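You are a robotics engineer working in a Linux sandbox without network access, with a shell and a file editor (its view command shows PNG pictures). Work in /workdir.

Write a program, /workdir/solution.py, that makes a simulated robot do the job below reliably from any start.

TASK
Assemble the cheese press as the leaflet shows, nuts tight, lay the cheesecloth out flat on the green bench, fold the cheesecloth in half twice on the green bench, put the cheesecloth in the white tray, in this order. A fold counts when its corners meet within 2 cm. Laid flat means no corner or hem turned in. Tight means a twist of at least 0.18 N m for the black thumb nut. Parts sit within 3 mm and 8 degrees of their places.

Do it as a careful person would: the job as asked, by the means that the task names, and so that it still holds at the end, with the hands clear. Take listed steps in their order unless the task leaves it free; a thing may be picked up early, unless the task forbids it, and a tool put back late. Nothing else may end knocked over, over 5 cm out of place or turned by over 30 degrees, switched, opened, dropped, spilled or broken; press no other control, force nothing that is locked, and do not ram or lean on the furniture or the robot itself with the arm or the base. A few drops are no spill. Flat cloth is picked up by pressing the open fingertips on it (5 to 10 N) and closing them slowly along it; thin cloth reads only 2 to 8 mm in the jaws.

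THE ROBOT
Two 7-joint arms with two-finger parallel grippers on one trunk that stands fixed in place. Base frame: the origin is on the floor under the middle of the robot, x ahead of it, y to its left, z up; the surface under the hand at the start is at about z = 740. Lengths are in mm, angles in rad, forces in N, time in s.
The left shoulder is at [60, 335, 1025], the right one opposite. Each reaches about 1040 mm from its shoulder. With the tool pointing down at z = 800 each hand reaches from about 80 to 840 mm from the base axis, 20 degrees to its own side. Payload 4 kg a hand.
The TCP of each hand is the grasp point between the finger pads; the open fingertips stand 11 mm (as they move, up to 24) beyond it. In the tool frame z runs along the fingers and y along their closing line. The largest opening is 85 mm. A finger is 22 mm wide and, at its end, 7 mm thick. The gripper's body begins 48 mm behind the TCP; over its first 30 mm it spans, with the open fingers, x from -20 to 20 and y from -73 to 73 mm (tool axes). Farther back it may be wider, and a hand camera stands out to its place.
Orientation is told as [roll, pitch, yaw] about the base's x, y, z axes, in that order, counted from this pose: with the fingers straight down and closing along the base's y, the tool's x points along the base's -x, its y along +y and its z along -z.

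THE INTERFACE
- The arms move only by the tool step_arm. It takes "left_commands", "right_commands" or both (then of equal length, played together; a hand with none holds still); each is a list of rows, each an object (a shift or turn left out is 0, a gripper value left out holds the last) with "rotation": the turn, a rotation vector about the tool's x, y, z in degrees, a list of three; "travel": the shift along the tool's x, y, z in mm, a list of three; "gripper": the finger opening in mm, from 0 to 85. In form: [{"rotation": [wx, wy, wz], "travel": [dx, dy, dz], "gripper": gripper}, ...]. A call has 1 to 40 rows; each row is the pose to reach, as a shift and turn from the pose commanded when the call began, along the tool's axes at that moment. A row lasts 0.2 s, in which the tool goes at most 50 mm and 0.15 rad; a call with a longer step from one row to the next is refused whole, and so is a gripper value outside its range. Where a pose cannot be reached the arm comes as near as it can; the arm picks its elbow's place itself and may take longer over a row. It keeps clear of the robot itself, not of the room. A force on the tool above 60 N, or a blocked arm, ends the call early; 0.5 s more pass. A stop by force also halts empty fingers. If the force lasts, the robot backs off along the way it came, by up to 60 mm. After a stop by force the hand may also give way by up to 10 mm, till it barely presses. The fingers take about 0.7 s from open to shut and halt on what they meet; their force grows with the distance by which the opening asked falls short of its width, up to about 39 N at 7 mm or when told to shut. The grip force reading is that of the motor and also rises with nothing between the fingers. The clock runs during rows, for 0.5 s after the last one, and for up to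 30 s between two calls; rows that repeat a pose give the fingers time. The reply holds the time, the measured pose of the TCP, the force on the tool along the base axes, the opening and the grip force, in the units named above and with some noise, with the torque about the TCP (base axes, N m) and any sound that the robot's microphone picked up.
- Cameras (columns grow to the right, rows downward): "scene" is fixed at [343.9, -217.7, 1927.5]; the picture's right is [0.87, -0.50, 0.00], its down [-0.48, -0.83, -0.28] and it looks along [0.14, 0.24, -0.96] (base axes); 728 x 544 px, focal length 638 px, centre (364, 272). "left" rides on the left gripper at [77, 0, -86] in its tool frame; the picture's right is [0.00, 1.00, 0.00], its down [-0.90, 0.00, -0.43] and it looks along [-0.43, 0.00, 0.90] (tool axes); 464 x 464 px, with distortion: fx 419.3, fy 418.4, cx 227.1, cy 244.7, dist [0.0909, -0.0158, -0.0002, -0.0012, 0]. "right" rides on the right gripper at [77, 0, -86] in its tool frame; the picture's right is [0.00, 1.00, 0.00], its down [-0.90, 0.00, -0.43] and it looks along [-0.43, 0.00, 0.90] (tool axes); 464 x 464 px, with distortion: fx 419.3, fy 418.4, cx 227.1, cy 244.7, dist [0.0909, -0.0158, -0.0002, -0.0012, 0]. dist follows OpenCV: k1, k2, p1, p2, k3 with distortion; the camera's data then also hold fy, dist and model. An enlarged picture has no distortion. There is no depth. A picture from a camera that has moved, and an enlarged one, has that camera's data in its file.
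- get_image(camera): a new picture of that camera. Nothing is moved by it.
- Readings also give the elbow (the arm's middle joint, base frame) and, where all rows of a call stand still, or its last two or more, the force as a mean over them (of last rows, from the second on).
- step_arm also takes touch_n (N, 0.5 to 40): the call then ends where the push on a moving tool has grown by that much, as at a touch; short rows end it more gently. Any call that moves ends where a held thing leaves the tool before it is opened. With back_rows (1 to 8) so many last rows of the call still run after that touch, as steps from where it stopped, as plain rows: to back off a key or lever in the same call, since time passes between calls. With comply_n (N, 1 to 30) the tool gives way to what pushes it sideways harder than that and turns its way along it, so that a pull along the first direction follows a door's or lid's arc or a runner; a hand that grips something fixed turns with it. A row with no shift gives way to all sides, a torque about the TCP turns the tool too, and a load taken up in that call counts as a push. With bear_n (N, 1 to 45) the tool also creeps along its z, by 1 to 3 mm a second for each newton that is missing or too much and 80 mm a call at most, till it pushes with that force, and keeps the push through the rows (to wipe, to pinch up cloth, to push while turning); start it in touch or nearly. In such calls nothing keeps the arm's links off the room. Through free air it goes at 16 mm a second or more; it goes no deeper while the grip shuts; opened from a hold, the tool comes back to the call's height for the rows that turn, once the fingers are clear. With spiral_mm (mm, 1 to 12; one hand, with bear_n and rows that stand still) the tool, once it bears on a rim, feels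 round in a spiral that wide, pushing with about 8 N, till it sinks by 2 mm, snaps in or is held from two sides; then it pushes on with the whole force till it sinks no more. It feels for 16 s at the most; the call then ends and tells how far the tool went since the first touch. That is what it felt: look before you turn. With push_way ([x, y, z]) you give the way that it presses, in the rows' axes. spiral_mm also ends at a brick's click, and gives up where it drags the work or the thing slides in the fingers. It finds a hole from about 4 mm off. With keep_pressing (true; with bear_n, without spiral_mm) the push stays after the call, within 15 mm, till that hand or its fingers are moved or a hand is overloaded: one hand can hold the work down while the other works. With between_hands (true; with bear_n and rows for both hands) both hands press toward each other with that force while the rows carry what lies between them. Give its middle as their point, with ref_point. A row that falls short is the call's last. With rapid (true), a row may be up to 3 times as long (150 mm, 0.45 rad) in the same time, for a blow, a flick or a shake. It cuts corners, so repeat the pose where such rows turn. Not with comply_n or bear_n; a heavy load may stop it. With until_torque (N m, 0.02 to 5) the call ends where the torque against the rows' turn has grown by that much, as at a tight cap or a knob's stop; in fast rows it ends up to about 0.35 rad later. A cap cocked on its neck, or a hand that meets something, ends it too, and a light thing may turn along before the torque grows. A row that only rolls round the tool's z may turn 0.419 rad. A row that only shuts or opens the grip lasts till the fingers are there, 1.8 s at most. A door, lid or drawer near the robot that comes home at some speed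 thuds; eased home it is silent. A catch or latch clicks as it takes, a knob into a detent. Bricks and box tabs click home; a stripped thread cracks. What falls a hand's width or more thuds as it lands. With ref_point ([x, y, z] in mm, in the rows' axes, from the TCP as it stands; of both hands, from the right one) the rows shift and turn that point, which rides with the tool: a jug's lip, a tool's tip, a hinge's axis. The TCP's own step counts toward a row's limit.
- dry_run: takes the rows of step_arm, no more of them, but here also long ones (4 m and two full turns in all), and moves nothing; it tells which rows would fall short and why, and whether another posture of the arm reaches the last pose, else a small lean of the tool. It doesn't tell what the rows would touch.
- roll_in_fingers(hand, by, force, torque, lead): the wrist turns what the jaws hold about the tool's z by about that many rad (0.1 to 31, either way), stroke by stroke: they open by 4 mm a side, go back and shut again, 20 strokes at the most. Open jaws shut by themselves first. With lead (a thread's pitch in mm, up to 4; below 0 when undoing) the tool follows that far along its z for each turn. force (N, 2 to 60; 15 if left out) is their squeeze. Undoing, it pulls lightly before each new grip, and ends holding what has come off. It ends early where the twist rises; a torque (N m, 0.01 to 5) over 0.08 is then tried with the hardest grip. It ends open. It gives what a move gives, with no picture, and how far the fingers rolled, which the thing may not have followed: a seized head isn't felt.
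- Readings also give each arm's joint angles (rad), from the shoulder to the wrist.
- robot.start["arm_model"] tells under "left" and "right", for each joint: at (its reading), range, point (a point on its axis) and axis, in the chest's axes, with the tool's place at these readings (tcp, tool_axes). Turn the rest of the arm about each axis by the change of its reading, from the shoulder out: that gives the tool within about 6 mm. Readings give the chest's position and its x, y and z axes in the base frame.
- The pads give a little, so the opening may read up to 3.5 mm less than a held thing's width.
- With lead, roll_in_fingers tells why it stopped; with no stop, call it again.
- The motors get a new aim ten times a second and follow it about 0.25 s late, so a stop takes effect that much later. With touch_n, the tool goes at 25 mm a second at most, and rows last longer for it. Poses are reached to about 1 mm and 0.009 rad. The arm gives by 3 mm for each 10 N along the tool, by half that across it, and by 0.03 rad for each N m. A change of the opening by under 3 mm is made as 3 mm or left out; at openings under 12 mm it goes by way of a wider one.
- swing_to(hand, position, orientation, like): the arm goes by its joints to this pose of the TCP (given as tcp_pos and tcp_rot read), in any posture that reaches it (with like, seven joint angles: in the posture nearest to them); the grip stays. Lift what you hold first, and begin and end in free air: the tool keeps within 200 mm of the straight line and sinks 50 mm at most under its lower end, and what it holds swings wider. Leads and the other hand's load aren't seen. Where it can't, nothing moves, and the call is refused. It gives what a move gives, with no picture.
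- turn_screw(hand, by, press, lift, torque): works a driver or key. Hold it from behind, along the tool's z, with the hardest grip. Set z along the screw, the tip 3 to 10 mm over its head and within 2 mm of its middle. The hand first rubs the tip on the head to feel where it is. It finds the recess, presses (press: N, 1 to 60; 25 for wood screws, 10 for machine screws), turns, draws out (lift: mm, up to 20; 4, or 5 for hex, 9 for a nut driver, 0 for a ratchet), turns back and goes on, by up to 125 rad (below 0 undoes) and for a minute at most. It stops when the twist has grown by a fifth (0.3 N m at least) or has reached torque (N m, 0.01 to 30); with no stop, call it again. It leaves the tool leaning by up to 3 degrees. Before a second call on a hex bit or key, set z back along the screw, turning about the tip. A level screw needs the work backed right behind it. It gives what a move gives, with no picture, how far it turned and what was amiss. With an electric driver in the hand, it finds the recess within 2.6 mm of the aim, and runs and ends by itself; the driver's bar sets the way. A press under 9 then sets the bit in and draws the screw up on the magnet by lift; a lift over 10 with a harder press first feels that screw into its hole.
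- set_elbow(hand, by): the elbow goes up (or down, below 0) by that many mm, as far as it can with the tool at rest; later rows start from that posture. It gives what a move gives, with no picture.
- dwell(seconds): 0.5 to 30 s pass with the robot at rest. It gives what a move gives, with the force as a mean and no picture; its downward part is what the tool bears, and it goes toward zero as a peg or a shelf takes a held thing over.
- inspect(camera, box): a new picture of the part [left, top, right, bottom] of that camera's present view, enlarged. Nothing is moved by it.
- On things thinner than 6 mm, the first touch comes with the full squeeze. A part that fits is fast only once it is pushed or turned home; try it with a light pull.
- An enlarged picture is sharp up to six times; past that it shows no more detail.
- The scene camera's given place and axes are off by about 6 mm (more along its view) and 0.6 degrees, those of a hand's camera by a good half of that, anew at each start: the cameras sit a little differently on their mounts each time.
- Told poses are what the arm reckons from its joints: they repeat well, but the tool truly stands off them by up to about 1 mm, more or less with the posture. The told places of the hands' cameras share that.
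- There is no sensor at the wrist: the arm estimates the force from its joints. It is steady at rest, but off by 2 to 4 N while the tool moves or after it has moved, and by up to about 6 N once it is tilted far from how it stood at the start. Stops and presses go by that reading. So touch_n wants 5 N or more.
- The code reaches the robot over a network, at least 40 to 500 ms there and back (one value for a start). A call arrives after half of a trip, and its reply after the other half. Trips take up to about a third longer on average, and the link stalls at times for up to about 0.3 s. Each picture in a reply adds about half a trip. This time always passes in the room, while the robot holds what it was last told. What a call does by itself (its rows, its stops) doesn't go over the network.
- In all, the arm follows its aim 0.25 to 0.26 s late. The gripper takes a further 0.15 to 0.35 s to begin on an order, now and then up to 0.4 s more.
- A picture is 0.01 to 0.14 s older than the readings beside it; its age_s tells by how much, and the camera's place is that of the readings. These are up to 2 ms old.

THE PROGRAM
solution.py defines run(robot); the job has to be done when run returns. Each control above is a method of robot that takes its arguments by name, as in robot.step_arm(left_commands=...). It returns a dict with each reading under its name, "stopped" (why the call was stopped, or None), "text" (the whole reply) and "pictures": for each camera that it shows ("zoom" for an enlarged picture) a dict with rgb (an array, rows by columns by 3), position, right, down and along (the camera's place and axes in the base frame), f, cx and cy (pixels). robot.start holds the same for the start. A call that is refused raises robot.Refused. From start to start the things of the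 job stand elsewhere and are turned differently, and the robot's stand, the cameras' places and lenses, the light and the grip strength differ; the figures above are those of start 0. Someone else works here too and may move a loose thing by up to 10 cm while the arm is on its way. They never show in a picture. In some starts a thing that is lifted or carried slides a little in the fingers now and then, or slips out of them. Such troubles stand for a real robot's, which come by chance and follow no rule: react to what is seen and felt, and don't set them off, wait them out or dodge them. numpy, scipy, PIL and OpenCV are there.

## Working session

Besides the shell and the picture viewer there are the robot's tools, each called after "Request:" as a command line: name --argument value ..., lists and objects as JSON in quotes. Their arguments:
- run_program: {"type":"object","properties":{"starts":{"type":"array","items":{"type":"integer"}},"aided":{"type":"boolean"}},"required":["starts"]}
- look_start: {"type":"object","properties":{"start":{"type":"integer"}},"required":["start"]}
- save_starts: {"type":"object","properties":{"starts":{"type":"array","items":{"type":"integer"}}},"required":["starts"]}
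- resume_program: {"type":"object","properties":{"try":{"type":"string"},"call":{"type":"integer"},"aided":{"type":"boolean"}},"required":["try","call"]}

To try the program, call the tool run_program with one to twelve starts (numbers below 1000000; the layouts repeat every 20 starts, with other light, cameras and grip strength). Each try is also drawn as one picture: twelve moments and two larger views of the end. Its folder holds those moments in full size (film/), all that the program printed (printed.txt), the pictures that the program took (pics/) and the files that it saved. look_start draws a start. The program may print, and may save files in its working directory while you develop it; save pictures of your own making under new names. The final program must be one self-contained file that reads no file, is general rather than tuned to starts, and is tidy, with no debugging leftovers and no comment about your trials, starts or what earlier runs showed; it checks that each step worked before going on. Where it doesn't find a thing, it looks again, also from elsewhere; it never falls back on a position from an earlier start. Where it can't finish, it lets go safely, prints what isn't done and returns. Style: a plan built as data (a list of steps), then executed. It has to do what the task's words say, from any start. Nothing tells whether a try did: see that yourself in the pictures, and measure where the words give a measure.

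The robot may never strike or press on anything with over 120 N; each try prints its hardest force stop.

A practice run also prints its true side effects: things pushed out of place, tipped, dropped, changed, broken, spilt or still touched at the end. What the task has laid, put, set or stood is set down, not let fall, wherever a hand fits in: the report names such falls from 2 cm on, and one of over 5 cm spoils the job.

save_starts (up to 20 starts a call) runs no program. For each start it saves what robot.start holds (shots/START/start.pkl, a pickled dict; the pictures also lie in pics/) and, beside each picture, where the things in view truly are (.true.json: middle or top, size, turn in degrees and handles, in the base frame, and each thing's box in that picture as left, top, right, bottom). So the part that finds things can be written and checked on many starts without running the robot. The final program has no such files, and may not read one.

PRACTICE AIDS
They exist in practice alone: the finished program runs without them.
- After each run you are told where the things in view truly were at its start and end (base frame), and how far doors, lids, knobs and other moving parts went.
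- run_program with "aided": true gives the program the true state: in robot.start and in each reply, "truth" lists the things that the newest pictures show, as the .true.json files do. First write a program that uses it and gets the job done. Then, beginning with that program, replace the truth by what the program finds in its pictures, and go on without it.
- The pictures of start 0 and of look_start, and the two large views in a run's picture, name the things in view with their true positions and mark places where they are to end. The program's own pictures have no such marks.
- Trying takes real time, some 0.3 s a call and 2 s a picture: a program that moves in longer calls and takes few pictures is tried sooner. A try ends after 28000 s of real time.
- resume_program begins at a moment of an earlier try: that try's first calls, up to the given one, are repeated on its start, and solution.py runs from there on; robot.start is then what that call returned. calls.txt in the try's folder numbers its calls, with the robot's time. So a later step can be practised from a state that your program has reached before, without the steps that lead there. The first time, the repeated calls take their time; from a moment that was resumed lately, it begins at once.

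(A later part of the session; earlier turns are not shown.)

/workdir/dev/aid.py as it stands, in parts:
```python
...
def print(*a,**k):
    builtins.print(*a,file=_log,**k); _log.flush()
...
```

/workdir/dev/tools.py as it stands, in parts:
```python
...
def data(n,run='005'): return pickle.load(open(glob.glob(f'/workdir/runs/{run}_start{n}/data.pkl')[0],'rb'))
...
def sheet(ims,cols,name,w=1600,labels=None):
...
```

View /workdir/v/a.png

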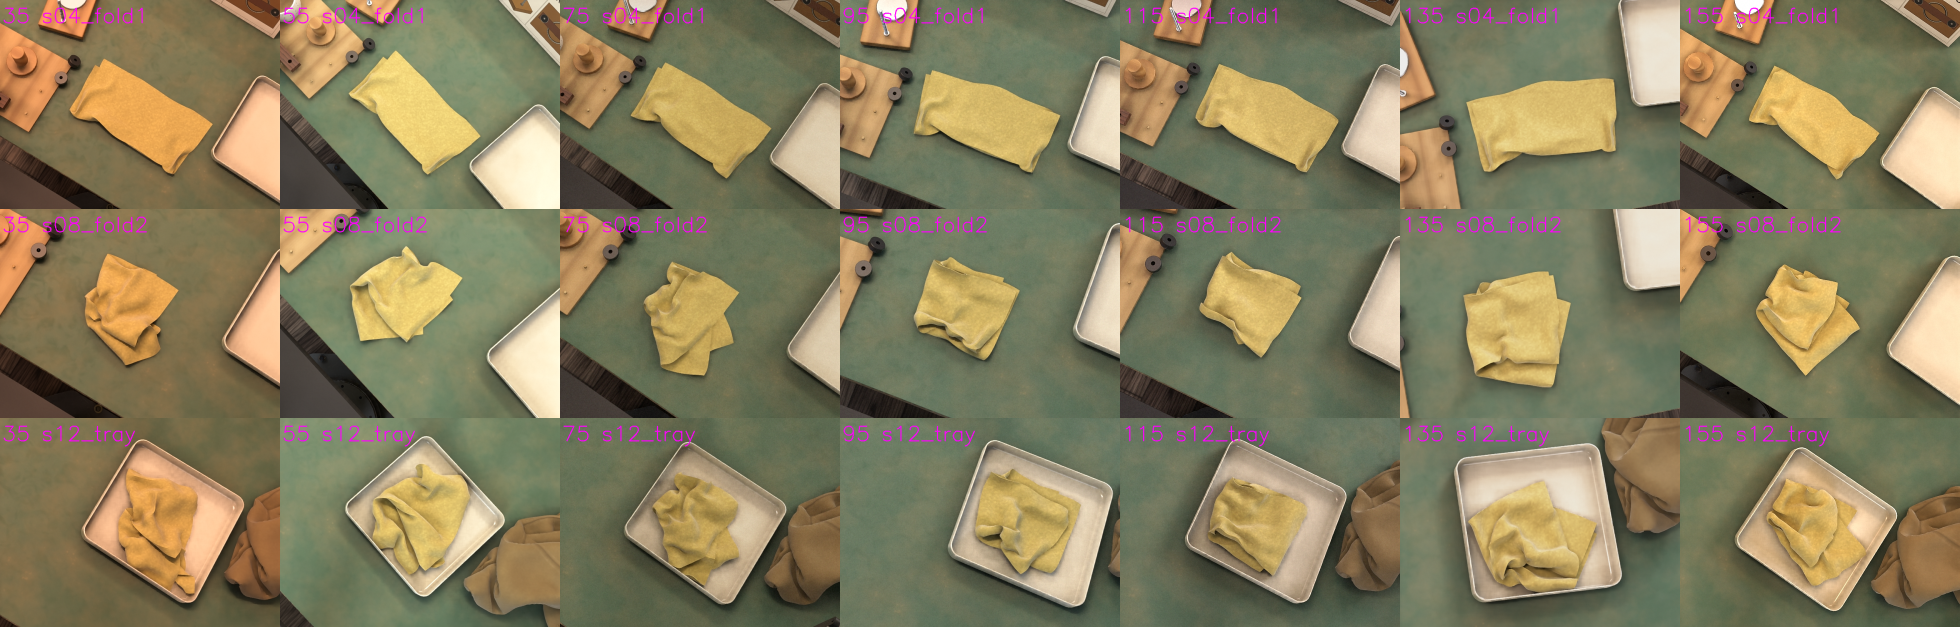

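```bash
cd /workdir; ls; ls dev; wc -l dev/*; cat dev/10_core.py
```

```text
__pycache__
dev
pics
runs
shots
solution.py
start0
v
10_core.py
20_vision.py
aid.py
base0.py
build.sh
cl.py
main_c1.py
main_c10.py
main_c2.py
main_c3.py
main_c4.py
main_c5.py
main_c6.py
main_c7.py
main_c8.py
main_c9.py
main_data.py
show.py
tools.py
  231 dev/10_core.py
   70 dev/20_vision.py
   51 dev/aid.py
   39 dev/base0.py
    4 dev/build.sh
   49 dev/cl.py
   32 dev/main_c1.py
   41 dev/main_c10.py
   51 dev/main_c2.py
   50 dev/main_c3.py
   70 dev/main_c4.py
   19 dev/main_c5.py
   85 dev/main_c6.py
   83 dev/main_c7.py
   40 dev/main_c8.py
   57 dev/main_c9.py
   37 dev/main_data.py
    5 dev/show.py
   24 dev/tools.py
 1038 total
"""Assemble the cheese press, then spread, fold and put away the cheesecloth.

Lengths are in mm and angles in rad, in the robot's base frame unless a name says otherwise.
"""
import math
from dataclasses import dataclass, field

import cv2
import numpy as np
from scipy import ndimage
from scipy.optimize import least_squares
from scipy.spatial.transform import Rotation

PI = math.pi
HANDS = ("left", "right")
SIDE = {"left": 1.0, "right": -1.0}
UP = np.array([0.0, 0.0, 1.0])
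FINGERS_DOWN = np.diag([-1.0, 1.0, -1.0])
BENCH = 740.0
TRAVEL_Z = 985.0


class Trouble(Exception):
    """A step did not work out; it may be tried again."""


# ---------------------------------------------------------------- geometry

def vec(*values):
    return np.array(values, float)


def norm(v):
    return float(np.linalg.norm(v))


def unit(v):
    return np.asarray(v, float) / max(norm(v), 1e-9)


def at_height(point, z):
    return vec(point[0], point[1], z)


def heading(v):
    return math.atan2(v[1], v[0])


def along(angle):
    return vec(math.cos(angle), math.sin(angle), 0.0)


def wrap(angle, period=2 * PI):
    return (angle + period / 2) % period - period / 2


def turned(rotvec):
    return Rotation.from_rotvec(rotvec).as_matrix()


def about_z(angle):
    return turned(UP * angle)


def rotvec_of(matrix):
    return Rotation.from_matrix(matrix).as_rotvec()


def swing(a, b):
    """The smallest rotation, as a vector, that takes direction a to direction b."""
    axis = np.cross(a, b)
    return unit(axis) * math.atan2(norm(axis), float(np.dot(a, b)))


@dataclass
class Frame:
    """A rigid placement: origin p, and the axes as the columns of R."""
    p: np.ndarray
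    R: np.ndarray = field(default_factory=lambda: np.eye(3))

    def __matmul__(self, other):
        return Frame(self.p + self.R @ other.p, self.R @ other.R)

    def inverse(self):
        return Frame(-self.R.T @ self.p, self.R.T)

    def place(self, points):
        return np.asarray(points, float) @ self.R.T + self.p

    def local(self, points):
        return (np.asarray(points, float) - self.p) @ self.R

    def nudged(self, step):
        return Frame(self.p + step[:3], turned(step[3:6]) @ self.R)

    @property
    def yaw(self):
        return heading(self.R[:, 0])

    @property
    def tilt(self):
        return math.acos(min(1.0, abs(self.R[2, 2])))


@dataclass
class Pose:
    """A tool pose. Its yaw is not wrapped: 0 and 2 pi are the two ends of the wrist's travel."""
    p: np.ndarray
    yaw: float = PI
    lean: np.ndarray = field(default_factory=lambda: np.zeros(3))

    @staticmethod
    def of(frame, near_yaw):
        lean = swing(-UP, frame.R[:, 2])
        yaw = heading((turned(-lean) @ frame.R @ FINGERS_DOWN)[:, 0])
        return Pose(frame.p.copy(), near_yaw + wrap(yaw - near_yaw), lean)

    @property
    def frame(self):
        return Frame(self.p, turned(self.lean) @ about_z(self.yaw) @ FINGERS_DOWN)

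    def shifted(self, shift):
        return Pose(self.p + shift, self.yaw, self.lean)

    def at(self, z):
        return Pose(at_height(self.p, z), self.yaw, self.lean)

    def toward(self, other, share):
        return Pose(self.p + (other.p - self.p) * share, self.yaw + (other.yaw - self.yaw) * share,
                    self.lean + (other.lean - self.lean) * share)


def shoulder(hand):
    return vec(60.0, 335.0 * SIDE[hand], 1025.0)


def easy_yaw(hand, point):
    """The yaw at which the wrist is in the middle of its travel over this point."""
    return PI + heading(point - shoulder(hand))


def nearest_yaw(yaw, wanted, period=2 * PI):
    return wanted + wrap(yaw - wanted, period)


# ---------------------------------------------------------------- the arms

class Arms:
    """Moves the two arms in base-frame poses and keeps their latest readings."""

    def __init__(self, robot):
        self.robot = robot
        self.reading = robot.start
        self.aim = {}
        for hand in HANDS:
            roll = self.joints(hand)[6]
            self.aim[hand] = Pose.of(self.tool(hand), easy_yaw(hand, self.tool(hand).p) - SIDE[hand] * roll)

    def call(self, name, **arguments):
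        try:
            reply = getattr(self.robot, name)(**arguments)
        except self.robot.Refused as refusal:
            raise Trouble(f"{name} was refused: {refusal}") from refusal
        if "left_tcp_pos" in reply:
            self.reading = reply
        return reply

    def tool(self, hand):
        turn = Rotation.from_euler("xyz", self.reading[hand + "_tcp_rot"]).as_matrix()
        return Frame(vec(*self.reading[hand + "_tcp_pos"]), turn @ FINGERS_DOWN)

    def joints(self, hand):
        return vec(*self.reading[hand + "_joint angles"])

    def gap(self, hand):
        return float(self.reading[hand + "_finger_gap"])

    def force(self, hand):
        return vec(*self.reading.get(hand + "_mean force", self.reading[hand + "_ft_force"]))

    def resync(self, hand):
        self.aim[hand] = Pose.of(self.tool(hand), self.aim[hand].yaw)

    def rows(self, hand, poses, grips=None):
        start = self.aim[hand].frame.inverse()
        rows = []
        for i, pose in enumerate(poses):
            step = start @ pose.frame
            rows.append({"travel": step.p.tolist(), "rotation": np.degrees(rotvec_of(step.R)).tolist()})
            if grips is not None and grips[i] is not None:
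                rows[-1]["gripper"] = float(grips[i])
        return rows

    def play(self, paths, grips=None, **options):
        """Runs one pose a row for each hand in paths. Returns why it was stopped, or None."""
        for first in range(0, len(next(iter(paths.values()))), 40):
            part = slice(first, first + 40)
            commands = {hand + "_commands": self.rows(hand, path[part], grips and grips[part])
                        for hand, path in paths.items()}
            reply = self.call("step_arm", **commands, **options)
            stopped = reply["stopped"] or ("out of reach" if "out of reach" in reply["text"] else None)
            for hand, path in paths.items():
                self.aim[hand] = path[part][-1]
                if stopped or "bear_n" in options:
                    self.resync(hand)
            if stopped:
                return stopped
        return None

    def trace(self, routes, speed):
        """Cuts routes (equally many way poses for each hand) into rows."""
        paths = {hand: [] for hand in routes}
        here = {hand: self.aim[hand] for hand in routes}
        for goals in zip(*routes.values()):
            count = 1
            for hand, goal in zip(routes, goals):
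                turn = abs(goal.yaw - here[hand].yaw) + norm(goal.lean - here[hand].lean)
                count = max(count, math.ceil(norm(goal.p - here[hand].p) / (0.2 * speed)), math.ceil(turn / 0.14))
            for hand, goal in zip(routes, goals):
                paths[hand] += [here[hand].toward(goal, (i + 1) / count) for i in range(count)]
                here[hand] = goal
        return paths

    def move_both(self, routes, speed=230.0, grip=None, rest=0, **options):
        paths = self.trace(routes, speed)
        paths = {hand: path + path[-1:] * rest for hand, path in paths.items()}
        count = len(next(iter(paths.values())))
        return self.play(paths, None if grip is None else [grip] * count, **options)

    def move(self, hand, *route, **options):
        return self.move_both({hand: route}, **options)
```

```bash
cd /workdir; cat dev/20_vision.py dev/aid.py dev/cl.py dev/main_c10.py dev/build.sh dev/tools.py dev/show.py
```

```text
# ---------------------------------------------------------------- pictures

class View:
    """A picture with its camera. The camera's axes are right, down and along."""

    def __init__(self, picture, mount=np.zeros(6)):
        self.rgb = np.asarray(picture["rgb"])[..., :3]
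        axes = np.column_stack([picture["right"], picture["down"], picture["along"]])
        self.told = Frame(vec(*picture["position"]), Rotation.from_matrix(axes).as_matrix())
        self.focal = vec(picture["f"], picture.get("fy", picture["f"]))
        self.centre = vec(picture["cx"], picture["cy"])
        self.dist = np.resize(np.asarray(picture.get("dist", np.zeros(5)), float), 5)
        self.size = vec(self.rgb.shape[1], self.rgb.shape[0])
        self.camera = self.told
        self.remount(mount)

    def remount(self, mount):
        """Sets how far the camera sits off its told place: a shift and a turn, in its own axes."""
        self.camera = self.told @ Frame(mount[:3], turned(mount[3:]))

    def distorted(self, xy):
        k1, k2, p1, p2, k3 = self.dist
        x, y = xy[..., 0], xy[..., 1]
        r2 = np.minimum(x * x + y * y, 2.0)
        gain = 1 + r2 * (k1 + r2 * (k2 + r2 * k3))
        return np.stack([x * gain + 2 * p1 * x * y + p2 * (r2 + 2 * x * x),
                         y * gain + p1 * (r2 + 2 * y * y) + 2 * p2 * x * y], -1)

    def pixels(self, points):
        local = self.camera.local(points)
        return self.distorted(local[..., :2] / np.maximum(local[..., 2:], 1.0)) * self.focal + self.centre

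    def rays(self, pixels):
        seen = (np.asarray(pixels, float) - self.centre) / self.focal
        xy = seen.copy()
        for _ in range(5):
            xy += seen - self.distorted(xy)
        return np.concatenate([xy, np.ones_like(xy[..., :1])], -1) @ self.camera.R.T

    def on_level(self, pixels, z):
        rays = self.rays(pixels)
        return self.camera.p + rays * (z - self.camera.p[2]) / rays[..., 2:]

    def shows(self, pixels, margin=2):
        return np.all((pixels >= margin) & (pixels <= self.size - 1 - margin), axis=-1)

    def tints(self, blur=1.0):
        """Redness, blueness and brightness as logarithms, so that a colour cast is a plain offset."""
        red, green, blue = cv2.split(np.log(cv2.GaussianBlur(self.rgb.astype(np.float32), (0, 0), blur) + 4))
        return cv2.merge([red - green, blue - green, green])


def sample(image, pixels):
    """The image's values at these pixels, which may be an array of any shape."""
    flat = np.asarray(pixels, np.float32).reshape(-1, 2)
    padded = np.resize(flat, (-(-len(flat) // 256), 256, 2))
    values = cv2.remap(image, padded, None, cv2.INTER_LINEAR, borderMode=cv2.BORDER_REPLICATE)
    return values.reshape(-1, *image.shape[2:])[:len(flat)].reshape(*np.shape(pixels)[:-1], *image.shape[2:])


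def cleaned(mask, size=3):
    disc = cv2.getStructuringElement(cv2.MORPH_ELLIPSE, (size, size))
    return cv2.morphologyEx(cv2.morphologyEx(mask.astype(np.uint8), cv2.MORPH_OPEN, disc), cv2.MORPH_CLOSE, disc)


def contours_of(mask):
    found = cv2.findContours(mask.astype(np.uint8), cv2.RETR_EXTERNAL, cv2.CHAIN_APPROX_NONE)[0]
    return [c[:, 0].astype(float) for c in sorted(found, key=cv2.contourArea, reverse=True)]
import pickle
from PIL import Image
np.set_printoptions(precision=1,suppress=True,linewidth=200)
def proj(c,P):
    d=np.asarray(P,float)-c['position']; z=d@c['along']
    return np.stack([c['cx']+c['f']*(d@c['right'])/z,c['cy']+c['f']*(d@c['down'])/z],-1)
def things(T):
    if isinstance(T,dict): T=T.get('scene',T)
    if isinstance(T,dict): T=T['things']
    return T
def thing(r,n):
    return [t for t in things(r['truth']) if t['name']==n]
_k=[0]
def snap(g,name,c,half=220,z=760):
    sc=g.robot.start['pictures']['scene'] if 'scene' in g.robot.start['pictures'] else SC[0]
    P=np.array([[c[0]+a*half,c[1]+b*half,z] for a in(-1,1) for b in(-1,1)]); u=proj(sc,P)
    box=np.clip([*u.min(0),*u.max(0)],0,[728,544,728,544])
    r=g.call('inspect',camera='scene',box=[int(x) for x in box])
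    _k[0]+=1; Image.fromarray(r['pictures']['zoom']['rgb']).save(f's{_k[0]:02d}_{name}.png')
    return r
SC=[None]
def hsnap(g,name,h):
    r=g.call('get_image',camera=h)
    _k[0]+=1; Image.fromarray(r['pictures'][h]['rgb']).save(f's{_k[0]:02d}_{name}.png')
    return r
def state(g,tag,hands=HANDS):
    print(tag,'t',g.reading['time_s'],*[f"{h[0]}: {g.tool(h).p} F{g.force(h)} gap {g.gap(h)} grip {g.reading[h+'_grasp_force']}" for h in hands], g.reading['stopped'] or '')
import os,re
def startno():
    m=re.search(r'start(\d+)',os.getcwd()); return int(m.group(1)) if m else -1
def cloth(r):
    c=thing(r,'cheesecloth')
    if not c: print('no cloth'); return None
    c=c[0]; print('   cloth',np.array(c['own_corners']).astype(int).tolist(),'top',c['top_z'],'open',c['lies_open']); return np.array(c['own_corners'])
import builtins
_log=open('log.txt','a')
def print(*a,**k):
    builtins.print(*a,file=_log,**k); _log.flush()
_call=Arms.call
def _logged(self,name,**k):
    try: r=_call(self,name,**k)
    except Trouble as e:
        print('  !!',e); raise
    self.ncall=getattr(self,'ncall',0)+1
    if 'left_tcp_pos' in r:
        extra=[l for l in r['text'].split('\n') if not re.match(r'(left_|right_|chest|time_s|(left|right) joints allow)',l)]
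        extra=[l.split('; the commanded')[0] for l in extra]
        if extra: print(f'  #{self.ncall} {name}:',' | '.join(extra)[:400])
        if any('short' in l for l in extra): print('     q',np.array(r['left_joint angles']).round(2).tolist(),np.array(r['right_joint angles']).round(2).tolist())
    return r
Arms.call=_logged
def tip(gap): return float(np.interp(gap,[0,20,40,60,85],[24.3,23.8,22.2,18.8,11]))
def low(P,gap):
    th=norm(P.lean); return tip(gap)*math.cos(th)+11*math.sin(th)
def pinch(g,spots,opening,need=1.2,thick=0,force=7,floor=BENCH):
  for attempt in range(2):
    P0=next(iter(spots.values()))[0]; z=floor+low(P0,opening)+thick
    way={'push_way':(P0.frame.R.T@-UP).tolist()} if norm(P0.lean)>.05 else {}
    g.move_both({h:[p.at(805),p.at(z+8),p.at(z+4),p.at(z+1)] for h,(p,d) in spots.items()},grip=opening)
    g.play({h:[p.at(z+1)]*4 for h,(p,d) in spots.items()},bear_n=force,**way)
    gaps=list(np.linspace(opening,14,5)[1:])+[0,0,0,0]
    g.play({h:[g.aim[h].shifted(d*(opening-w)/2) for w in gaps] for h,(p,d) in spots.items()},gaps,bear_n=force,**way); print('shut',[g.gap(h) for h in spots])
    spots={h:(p.shifted(d*5),d) for h,(p,d) in spots.items() if g.gap(h)<need}
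    if not spots: return
    for h in spots: g.move(h,g.aim[h].at(790),grip=opening); hsnap(g,'missed',h)
def park(g,hands=HANDS):
    g.move_both({h:[g.aim[h].at(900),Pose(vec(330,450*SIDE[h],1000),g.aim[h].yaw)] for h in hands})
def letgo(g,D,wide=55,extra=0,**k):
    gaps=list(np.linspace(14,wide,5))+[wide]
    g.play({h:[g.aim[h].shifted(d*(w/2+extra*(w-14)/(wide-14))) for w in gaps] for h,d in D.items()},gaps,**k)
def outline(r):
    V=View(r['pictures']['zoom']); F=V.tints(1.2); u=F[...,0]
    bench=np.median(F[(u<np.percentile(u,40))],0); G=F-bench
    m=cleaned((G[...,1]<-.15)&(-G[...,1]>.62*G[...,0]),5)
    return V.on_level(contours_of(m)[0],743)
def extremes(O,d,e): return np.array([O[np.argmax(O@(a*d+b*e))] for a,b in((1,-1),(1,1),(-1,1),(-1,-1))])

def spot(h,corner,d,s,want=PI,hem=4,lean=np.zeros(3),out=-2,opening=38):
    yaw=nearest_yaw(heading(d),want,PI); return Pose(corner+d*hem+s*(out+opening/2),yaw,lean),s
def route(*L): return {h:[l[h] for l in L] for h in HANDS}
W=238
def line(x,z,w=W,lean=0): return {h:Pose(vec(x,35+SIDE[h]*w/2,z),PI,vec(0,-lean,0)) for h in HANDS}
def spread(g,K,end=280):
    nl,nr=K[2],K[3]
    e=unit(at_height(nl-nr,0)); f=vec(e[1],-e[0],0)
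    S={'left':spot('left',nl,turned(UP*.2)@f,turned(UP*.2)@-e),'right':spot('right',nr,f,e)}
    g.move_both({h:[S[h][0].at(1000)] for h in HANDS})
    pinch(g,S,38)
    g.move_both({h:[g.aim[h].at(800)] for h in HANDS},speed=100)
    g.move_both(route(line(330,900,W-10),line(480,1085),line(640,1085,W,.2)),speed=200,rest=1)
    g.move_both(route(line(640,1060,W,.2),line(end+100,810),line(end+50,777),line(end,775)),speed=150,rest=1)
def reachable(h,P,limit=715):
    for a in np.arange(0,1.2,.03):
        Q=Pose(P.p,P.yaw,P.lean+a*np.cross(UP,unit(at_height(shoulder(h)-P.p,0))))
        if norm(Q.p-310*Q.frame.R[:,2]-shoulder(h))<limit: return Q
    return Q
def way(g): 
    P=g.aim['left']; return {'push_way':(P.frame.R.T@-UP).tolist()} if norm(P.lean)>.05 else {}
def drag(g,D,n=5,f=3):
    g.play({h:[g.aim[h]]*2+[g.aim[h].shifted(D[h]*(i+1)/n) for i in range(n)] for h in HANDS},bear_n=f,**way(g))
def run(robot):
    g=Arms(robot); n=startno(); v=(n//20-1)%7
    o1,o2,op,rel,dr=[(22,25,38,8,50),(25,30,38,8,50),(28,20,38,8,50),(31,35,38,8,50),(34,28,38,8,50),(37,32,38,8,50),(30,38,44,8,50)][v]
    print('variant',o1,o2,op,rel,dr)
    K=cloth(robot.start); mid=vec(460,45,760); X,Y=vec(1,0,0),vec(0,1,0); tray=thing(robot.start,'white tray')[0]
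    def lay(end,d,turn,O,floor=BENCH,dr=dr):
        A=dict(g.aim); z0=floor+low(A['left'],0); M=(A['left'].p+A['right'].p)/2
        def at(P,h,turn=turn): return {k:reachable(k,Pose(at_height(P+about_z(turn)@(A[k].p-M),z0+h),A[k].yaw+turn,about_z(turn)@A[k].lean)) for k in HANDS}
        g.move_both(route(at(M,25,0),at(M,200,0),at(end+d*(150+dr),200)),speed=130,rest=2); hsnap(g,'hang','left')
        g.move_both(route(at(end+d*(150+dr),165),at(end+d*(20+dr*.6),45),at(end+d*12,rel+4),at(end,rel)),speed=120,rest=1)
        letgo(g,O,op+8)
    spread(g,K,320); g.move_both(route(line(315,767)),speed=80); letgo(g,{h:Y*SIDE[h] for h in HANDS},46); drag(g,{h:-X*25 for h in HANDS})
    park(g); r=snap(g,'flat',mid,220); K=cloth(r); O=outline(r)
    off=(K-extremes(O,X,Y)).mean(0); O=O+off
    fr,fl,nl,nr=K; print('hem',norm(nl-nr))
    e=unit(at_height(fl-fr,0)); d=vec(e[1],-e[0],0)
    def edge(O,p,t,n):
        near=O[np.abs((O-p)@t)<12]; return p+n*(((near-p)@n).max())
    S={'left':spot('left',edge(O,(fl+nl)/2+d*o1,d,e),d,-e,hem=0,opening=op,out=-3),'right':spot('right',edge(O,(fr+nr)/2+d*o1,d,-e),d,e,hem=0,opening=op,out=-3)}
    g.move_both({h:[S[h][0].at(900)] for h in HANDS})
    pinch(g,S,op); hsnap(g,'p1','left')
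    lay(vec(370,35,0),d,0,{h:e*SIDE[h] for h in HANDS})
    park(g); r=snap(g,'fold1',mid,190); K=cloth(r); print('miss',(K[3]-K[0])[:2],(K[2]-K[1])[:2])
    O=outline(r)+off; TH=.38
    def scissor(h,corner,d,s,hem,out=-3):
        return spot(h,corner,d,s,PI+SIDE[h]*PI/2,hem,TH*np.cross(UP,e*SIDE[h]),out,op)
    c=K.mean(0)-d*77-e*o2
    S={'left':scissor('left',edge(O,c,e,-d),e,d,0),'right':scissor('right',edge(O,c,e,d),e,-d,0)}
    g.move_both({h:[S[h][0].at(930).shifted(e*60*SIDE[h]),S[h][0].at(860)] for h in HANDS})
    pinch(g,S,op,thick=2); hsnap(g,'p2','left'); hsnap(g,'p2','right')
    lay(at_height(c,0)+e*80,-e,0,{h:-d*SIDE[h] for h in HANDS})
    park(g); r=snap(g,'fold2',c,150); K=cloth(r); print('spread',max(norm((a-b)[:2]) for a in K for b in K))
    O=outline(r)+off; Q=extremes(O,d,e)
    T=vec(*tray['centre']); ty=math.radians(tray['yaw'])
    a=along(nearest_yaw(ty,heading(-e),PI/2)); b=np.cross(UP,a); dy=wrap(heading(a)-heading(-e))
    c=edge(O,c,d,e)-e*14
    S={'left':scissor('left',edge(O,c-e*8,e,-d),e,d,0),'right':scissor('right',edge(O,c-e*8,e,d),e,-d,0)}
    g.move_both({h:[S[h][0].at(930).shifted(e*60*SIDE[h]),S[h][0].at(860)] for h in HANDS})
    pinch(g,S,op,thick=5); hsnap(g,'p3','left'); hsnap(g,'p3','right')
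    lay(at_height(T-a*62,0),a,dy,{h:-b*SIDE[h] for h in HANDS},744,0)
    park(g); K=cloth(snap(g,'tray',T,150)); print('spread',max(norm((a-b)[:2]) for a in K for b in K))
#!/bin/bash
# usage: build.sh [dev mains...]  -> solution.py
cd /workdir
cat dev/[1-9][0-9]_*.py "$@" > solution.py && python3 -m py_compile solution.py
import pickle,glob,numpy as np,cv2,sys,os
from PIL import Image
def lib():
    src=''.join(open(f).read() for f in sorted(glob.glob('/workdir/dev/[1-9][0-9]_*.py')))
    import types
    m=types.ModuleType('sol'); sys.modules['sol']=m; open('/tmp/sol_lib.py','w').write(src); exec(compile(src,'/tmp/sol_lib.py','exec'),m.__dict__); return m
def data(n,run='005'): return pickle.load(open(glob.glob(f'/workdir/runs/{run}_start{n}/data.pkl')[0],'rb'))
STARTS=[20,21,22,23,24,25,26,27,28,29,32,35]
def sheet(ims,cols,name,w=1600,labels=None):
    h0=max(i.shape[0] for i in ims); w0=max(i.shape[1] for i in ims)
    out=[]
    for k,i in enumerate(ims):
        if i.ndim==2: i=np.dstack([i]*3)
        o=np.zeros((h0,w0,3),np.uint8); o[:i.shape[0],:i.shape[1]]=i[...,:3]
        if labels: cv2.putText(o,str(labels[k]),(5,int(22*w0*cols/w)+2),0,.7*w0*cols/w,(255,0,255),2)
        out.append(o)
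    while len(out)%cols: out.append(out[0]*0)
    im=np.vstack([np.hstack(out[k:k+cols]) for k in range(0,len(out),cols)])
    if im.shape[1]!=w: im=cv2.resize(im,(w,int(im.shape[0]*w/im.shape[1])),interpolation=cv2.INTER_AREA if im.shape[1]>w else cv2.INTER_CUBIC)
    Image.fromarray(im).save(f'/workdir/v/{name}.png')
def topview(c,x0,x1,y0,y1,z,res):
    X,Y=np.meshgrid(np.arange(x1,x0,-res),np.arange(y1,y0,-res),indexing='ij')
    d=np.stack([X,Y,X*0+z],-1)-c['position']; w=d@c['along']
    return cv2.remap(c['rgb'],(c['cx']+c['f']*(d@c['right'])/w).astype('f4'),(c['cy']+c['f']*(d@c['down'])/w).astype('f4'),cv2.INTER_LINEAR)
import sys; sys.path.insert(0,'/workdir/dev')
from tools import *
run=sys.argv[1]; pat=sys.argv[2] if len(sys.argv)>2 else 's[0-9]*.png'; cols=int(sys.argv[3]) if len(sys.argv)>3 else 4; w=int(sys.argv[4]) if len(sys.argv)>4 else 1600
fs=[f for p in pat.split(",") for f in sorted(glob.glob(f"/workdir/runs/{run}/{p}"),key=lambda f:(int(f.split("/")[3].split("start")[1]),f))]
sheet([np.array(Image.open(f).convert('RGB')) for f in fs],cols,'a',w,labels=[f.split('/')[3].split('start')[1]+' '+os.path.basename(f)[:-4] for f in fs])
```

View /workdir/start0/pics/000_scene.png

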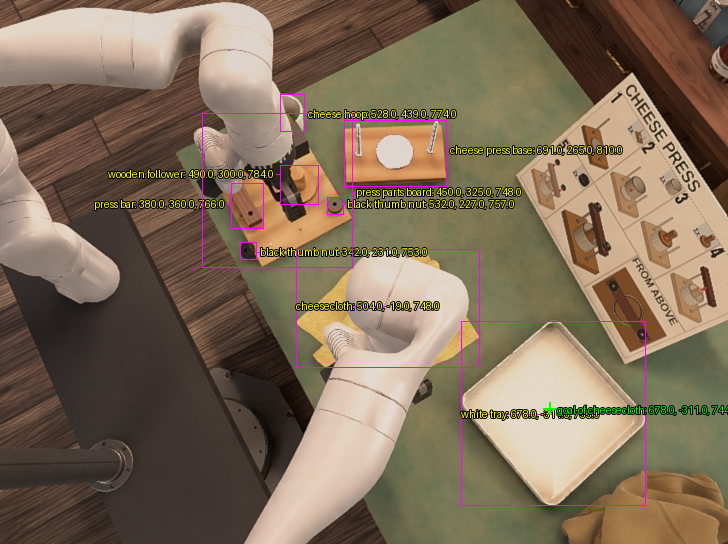

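```bash
cd /workdir; cat shots/0/pics/*scene*.true.json 2>/dev/null | head -c 5000 || ls -R shots/0; ls -R shots/0; cat runs/016_start95/log.txt
```

```text
{"time_s": 0.0, "things": [{"name": "cheese press base", "centre": [691.0, 265.0, 810.0], "size": [200.0, 120.0, 140.0], "yaw": 153.0, "tilt": 0, "foot_top_z": [740.0, 880.0], "box": [344, 120, 446, 186]}, {"name": "cheese hoop", "centre": [528.0, 439.0, 774.0], "size": [86.0, 86.0, 52.0], "yaw": -159.0, "tilt": 11, "foot_top_z": [737.0, 810.0], "box": [280, 94, 304, 131]}, {"name": "wooden follower", "centre": [490.0, 300.0, 784.0], "size": [76.0, 76.0, 70.0], "yaw": -90.0, "tilt": 0, "foot_top_z": [749.0, 819.0], "box": [280, 165, 318, 204]}, {"name": "press bar", "centre": [380.0, 360.0, 766.0], "size": [184.0, 30.0, 18.0], "yaw": -90.0, "tilt": 0, "foot_top_z": [757.0, 775.0], "box": [231, 183, 263, 228]}, {"name": "black thumb nut", "centre": [342.0, 231.0, 753.0], "size": [32.0, 32.0, 16.0], "yaw": 102.0, "tilt": 39, "foot_top_z": [734.0, 772.0], "box": [240, 242, 256, 259]}, {"name": "black thumb nut", "centre": [532.0, 227.0, 757.0], "size": [32.0, 32.0, 16.0], "yaw": 11.0, "tilt": 0, "foot_top_z": [749.0, 765.0], "box": [327, 197, 343, 214]}, {"name": "cheesecloth", "centre": [504.0, -19.0, 748.0], "corners": [[355.0, 63.0, 741.0], [389.0, -156.0, 742.0], [641.0, -134.0, 741.0], [645.0, 66.0, 741.0]], "top_z": 792.0, "own_corners": [[641.0, -134.0, 741.0], [645.0, 66.0, 741.0], [355.0, 63.0, 741.0], [389.0, -156.0, 742.0]], "lies_open": 0.61, "box": [296, 249, 479, 367]}, {"name": "green bench", "top": [713.0, -120.0, 740.0], "size": [1220.0, 790.0], "yaw": -90.0}, {"name": "cloth tray", "top": [678.0, -311.0, 744.0], "size": [234.0, 234.0], "yaw": -81.0}, {"name": "press parts board", "centre": [450.0, 325.0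, 748.0], "size": [270.0, 200.0, 17.0], "yaw": -90.0, "tilt": 0, "foot_top_z": [740.0, 757.0], "box": [202, 113, 352, 267]}, {"name": "white tray", "centre": [678.0, -311.0, 755.0], "size": [240.0, 240.0, 30.0], "yaw": -81.0, "tilt": 0, "foot_top_z": [740.0, 770.0], "box": [461, 321, 645, 505]}]}shots/0:
pics
start.pkl

shots/0/pics:
000_left.json
000_left.png
000_left.true.json
000_right.json
000_right.png
000_right.true.json
000_scene.json
000_scene.png
000_scene.true.json
variant 31 35 38 8 50
   cloth [[528, -50, 741], [552, 120, 741], [261, 140, 741], [279, -79, 741]] top 786.0 open 0.58
shut [1.9, 1.9]
   cloth [[597, -136, 741], [605, 172, 741], [291, 184, 741], [289, -112, 741]] top 750.0 open 0.97
hem 296.00675667964066
shut [1.9, 1.9]
   cloth [[484, -122, 757], [491, 187, 741], [475, 196, 748], [477, -113, 754]] top 762.0 open 0.47
miss [-7.  9.] [-16.   9.]
shut [2.4, 1.9]
   cloth [[465, -38, 742], [481, -8, 742], [469, -44, 741], [459, -32, 744]] top 775.0 open 0.26
spread 37.94733192202055
shut [2.4, 3.2]
   cloth [[565, -331, 745], [605, -323, 745], [594, -365, 745], [544, -348, 746]] top 792.0 open 0.28
spread 65.92419889539804
```

```bash
cd /workdir; cat > /tmp/t1.py <<'E'
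import sys; sys.path.insert(0,'/workdir/dev')
from tools import *
D=data(20)
print(D.keys())
sheet([D[k]['rgb'] for k in ['base0','base1','base2','board','part0','part1','part2','part3']],4,'a',1856)
for k in ['base0','base1','base2','board','part0']: print(k,D[k]['tool'][0],D[k]['position'], {a:type(b) for a,b in D[k].items()} if k=='base0' else '')
E
python3 /tmp/t1.py; cat dev/main_data.py
```

```text
dict_keys(['scene', 'truth', 'zboard', 'zbase', 'zcloth', 'base0', 'base1', 'base2', 'board', 'part0', 'part1', 'part2', 'part3', 'part4', 'cloth'])
base0 [691.  294.5 959.6] [ 690.1  370.1 1044.9] {'position': <class 'numpy.ndarray'>, 'right': <class 'numpy.ndarray'>, 'down': <class 'numpy.ndarray'>, 'along': <class 'numpy.ndarray'>, 'f': <class 'float'>, 'cx': <class 'float'>, 'cy': <class 'float'>, 'fy': <class 'float'>, 'dist': <class 'numpy.ndarray'>, 'model': <class 'str'>, 'age_s': <class 'float'>, 'rgb': <class 'numpy.ndarray'>, 'tool': <class 'tuple'>, 'q': <class 'numpy.ndarray'>, 'truth': <class 'list'>}
base1 [720.9 264.6 960.6] [ 797.2  263.5 1045.3] 
base2 [690.8 235.2 960. ] [ 689.9  156.9 1044.9] 
board [ 520.2  325.2 1030.3] [ 596.5  324.2 1115.4] 
part0 [400.1 360.3 900.1] [476.3 358.7 985.3] 
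import pickle
def proj(c,P):
    d=np.asarray(P,float)-c['position']; z=d@c['along']
    return np.stack([c['cx']+c['f']*(d@c['right'])/z,c['cy']+c['f']*(d@c['down'])/z],-1)
def run(robot):
    g=Arms(robot); D={}; log=[]
    g.move_both({'left':[Pose(vec(270,560,1100),PI+.7)],'right':[Pose(vec(270,-560,1100),PI-.7)]})
    log.append(('park',g.joints('left'),g.joints('right')))
    r=g.call('get_image',camera='scene'); sc=r['pictures']['scene']; D['scene']=sc
    def things(T):
        if isinstance(T,dict): T=T.get('scene',T)
        if isinstance(T,dict): T=T['things']
        return T
    T=things(r['truth']); T=T+[t for t in things(robot.start['truth']) if t['name'] not in [u['name'] for u in T]]
    D['truth']=T
    th=lambda n:[t for t in T if t['name']==n]
    def zoom(name,c,half):
        P=np.array([[c[0]+a*half,c[1]+b*half,760] for a in(-1,1) for b in(-1,1)]); u=proj(sc,P)
        box=np.clip([*u.min(0),*u.max(0)],0,[728,544,728,544])
        D[name]=g.call('inspect',camera='scene',box=[int(x) for x in box])['pictures']['zoom']
    bo=(th('press parts board') or th('wooden follower'))[0]['centre']; b=th('cheese press base')[0]['centre']
    zoom('zboard',bo,170)
    zoom('zbase',b,110)
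    zoom('zcloth',th('cheesecloth')[0]['centre'],190)
    def look(name,h,target,yaw,height,back=0):
        p=at_height(target,height)-along(yaw)*back
        g.move(h,Pose(p,yaw),rest=2)
        r=g.call('get_image',camera=h); pic=r['pictures'][h]; t=g.tool(h); pic['tool']=(t.p,t.R); pic['q']=g.joints(h); pic['truth']=r['truth']; D[name]=pic
        if norm(t.p-p)>2: print('short',name,p,t.p)
    for i,y in enumerate((PI*1.5,PI,PI*.5)):
        look(f'base{i}','left',b,y,960,30)
    look('board','left',bo,PI,1030,70)
    for i,t in enumerate([th(n)[0] for n in('press bar','cheese hoop','wooden follower')]+th('black thumb nut')):
        look(f'part{i}','left',t['centre'],PI,900,20)
    g.move('left',Pose(vec(270,560,1100),PI+.7))
    look('cloth','right',th('cheesecloth')[0]['centre'],PI,1060,80)
    pickle.dump(D,open('data.pkl','wb'))
```

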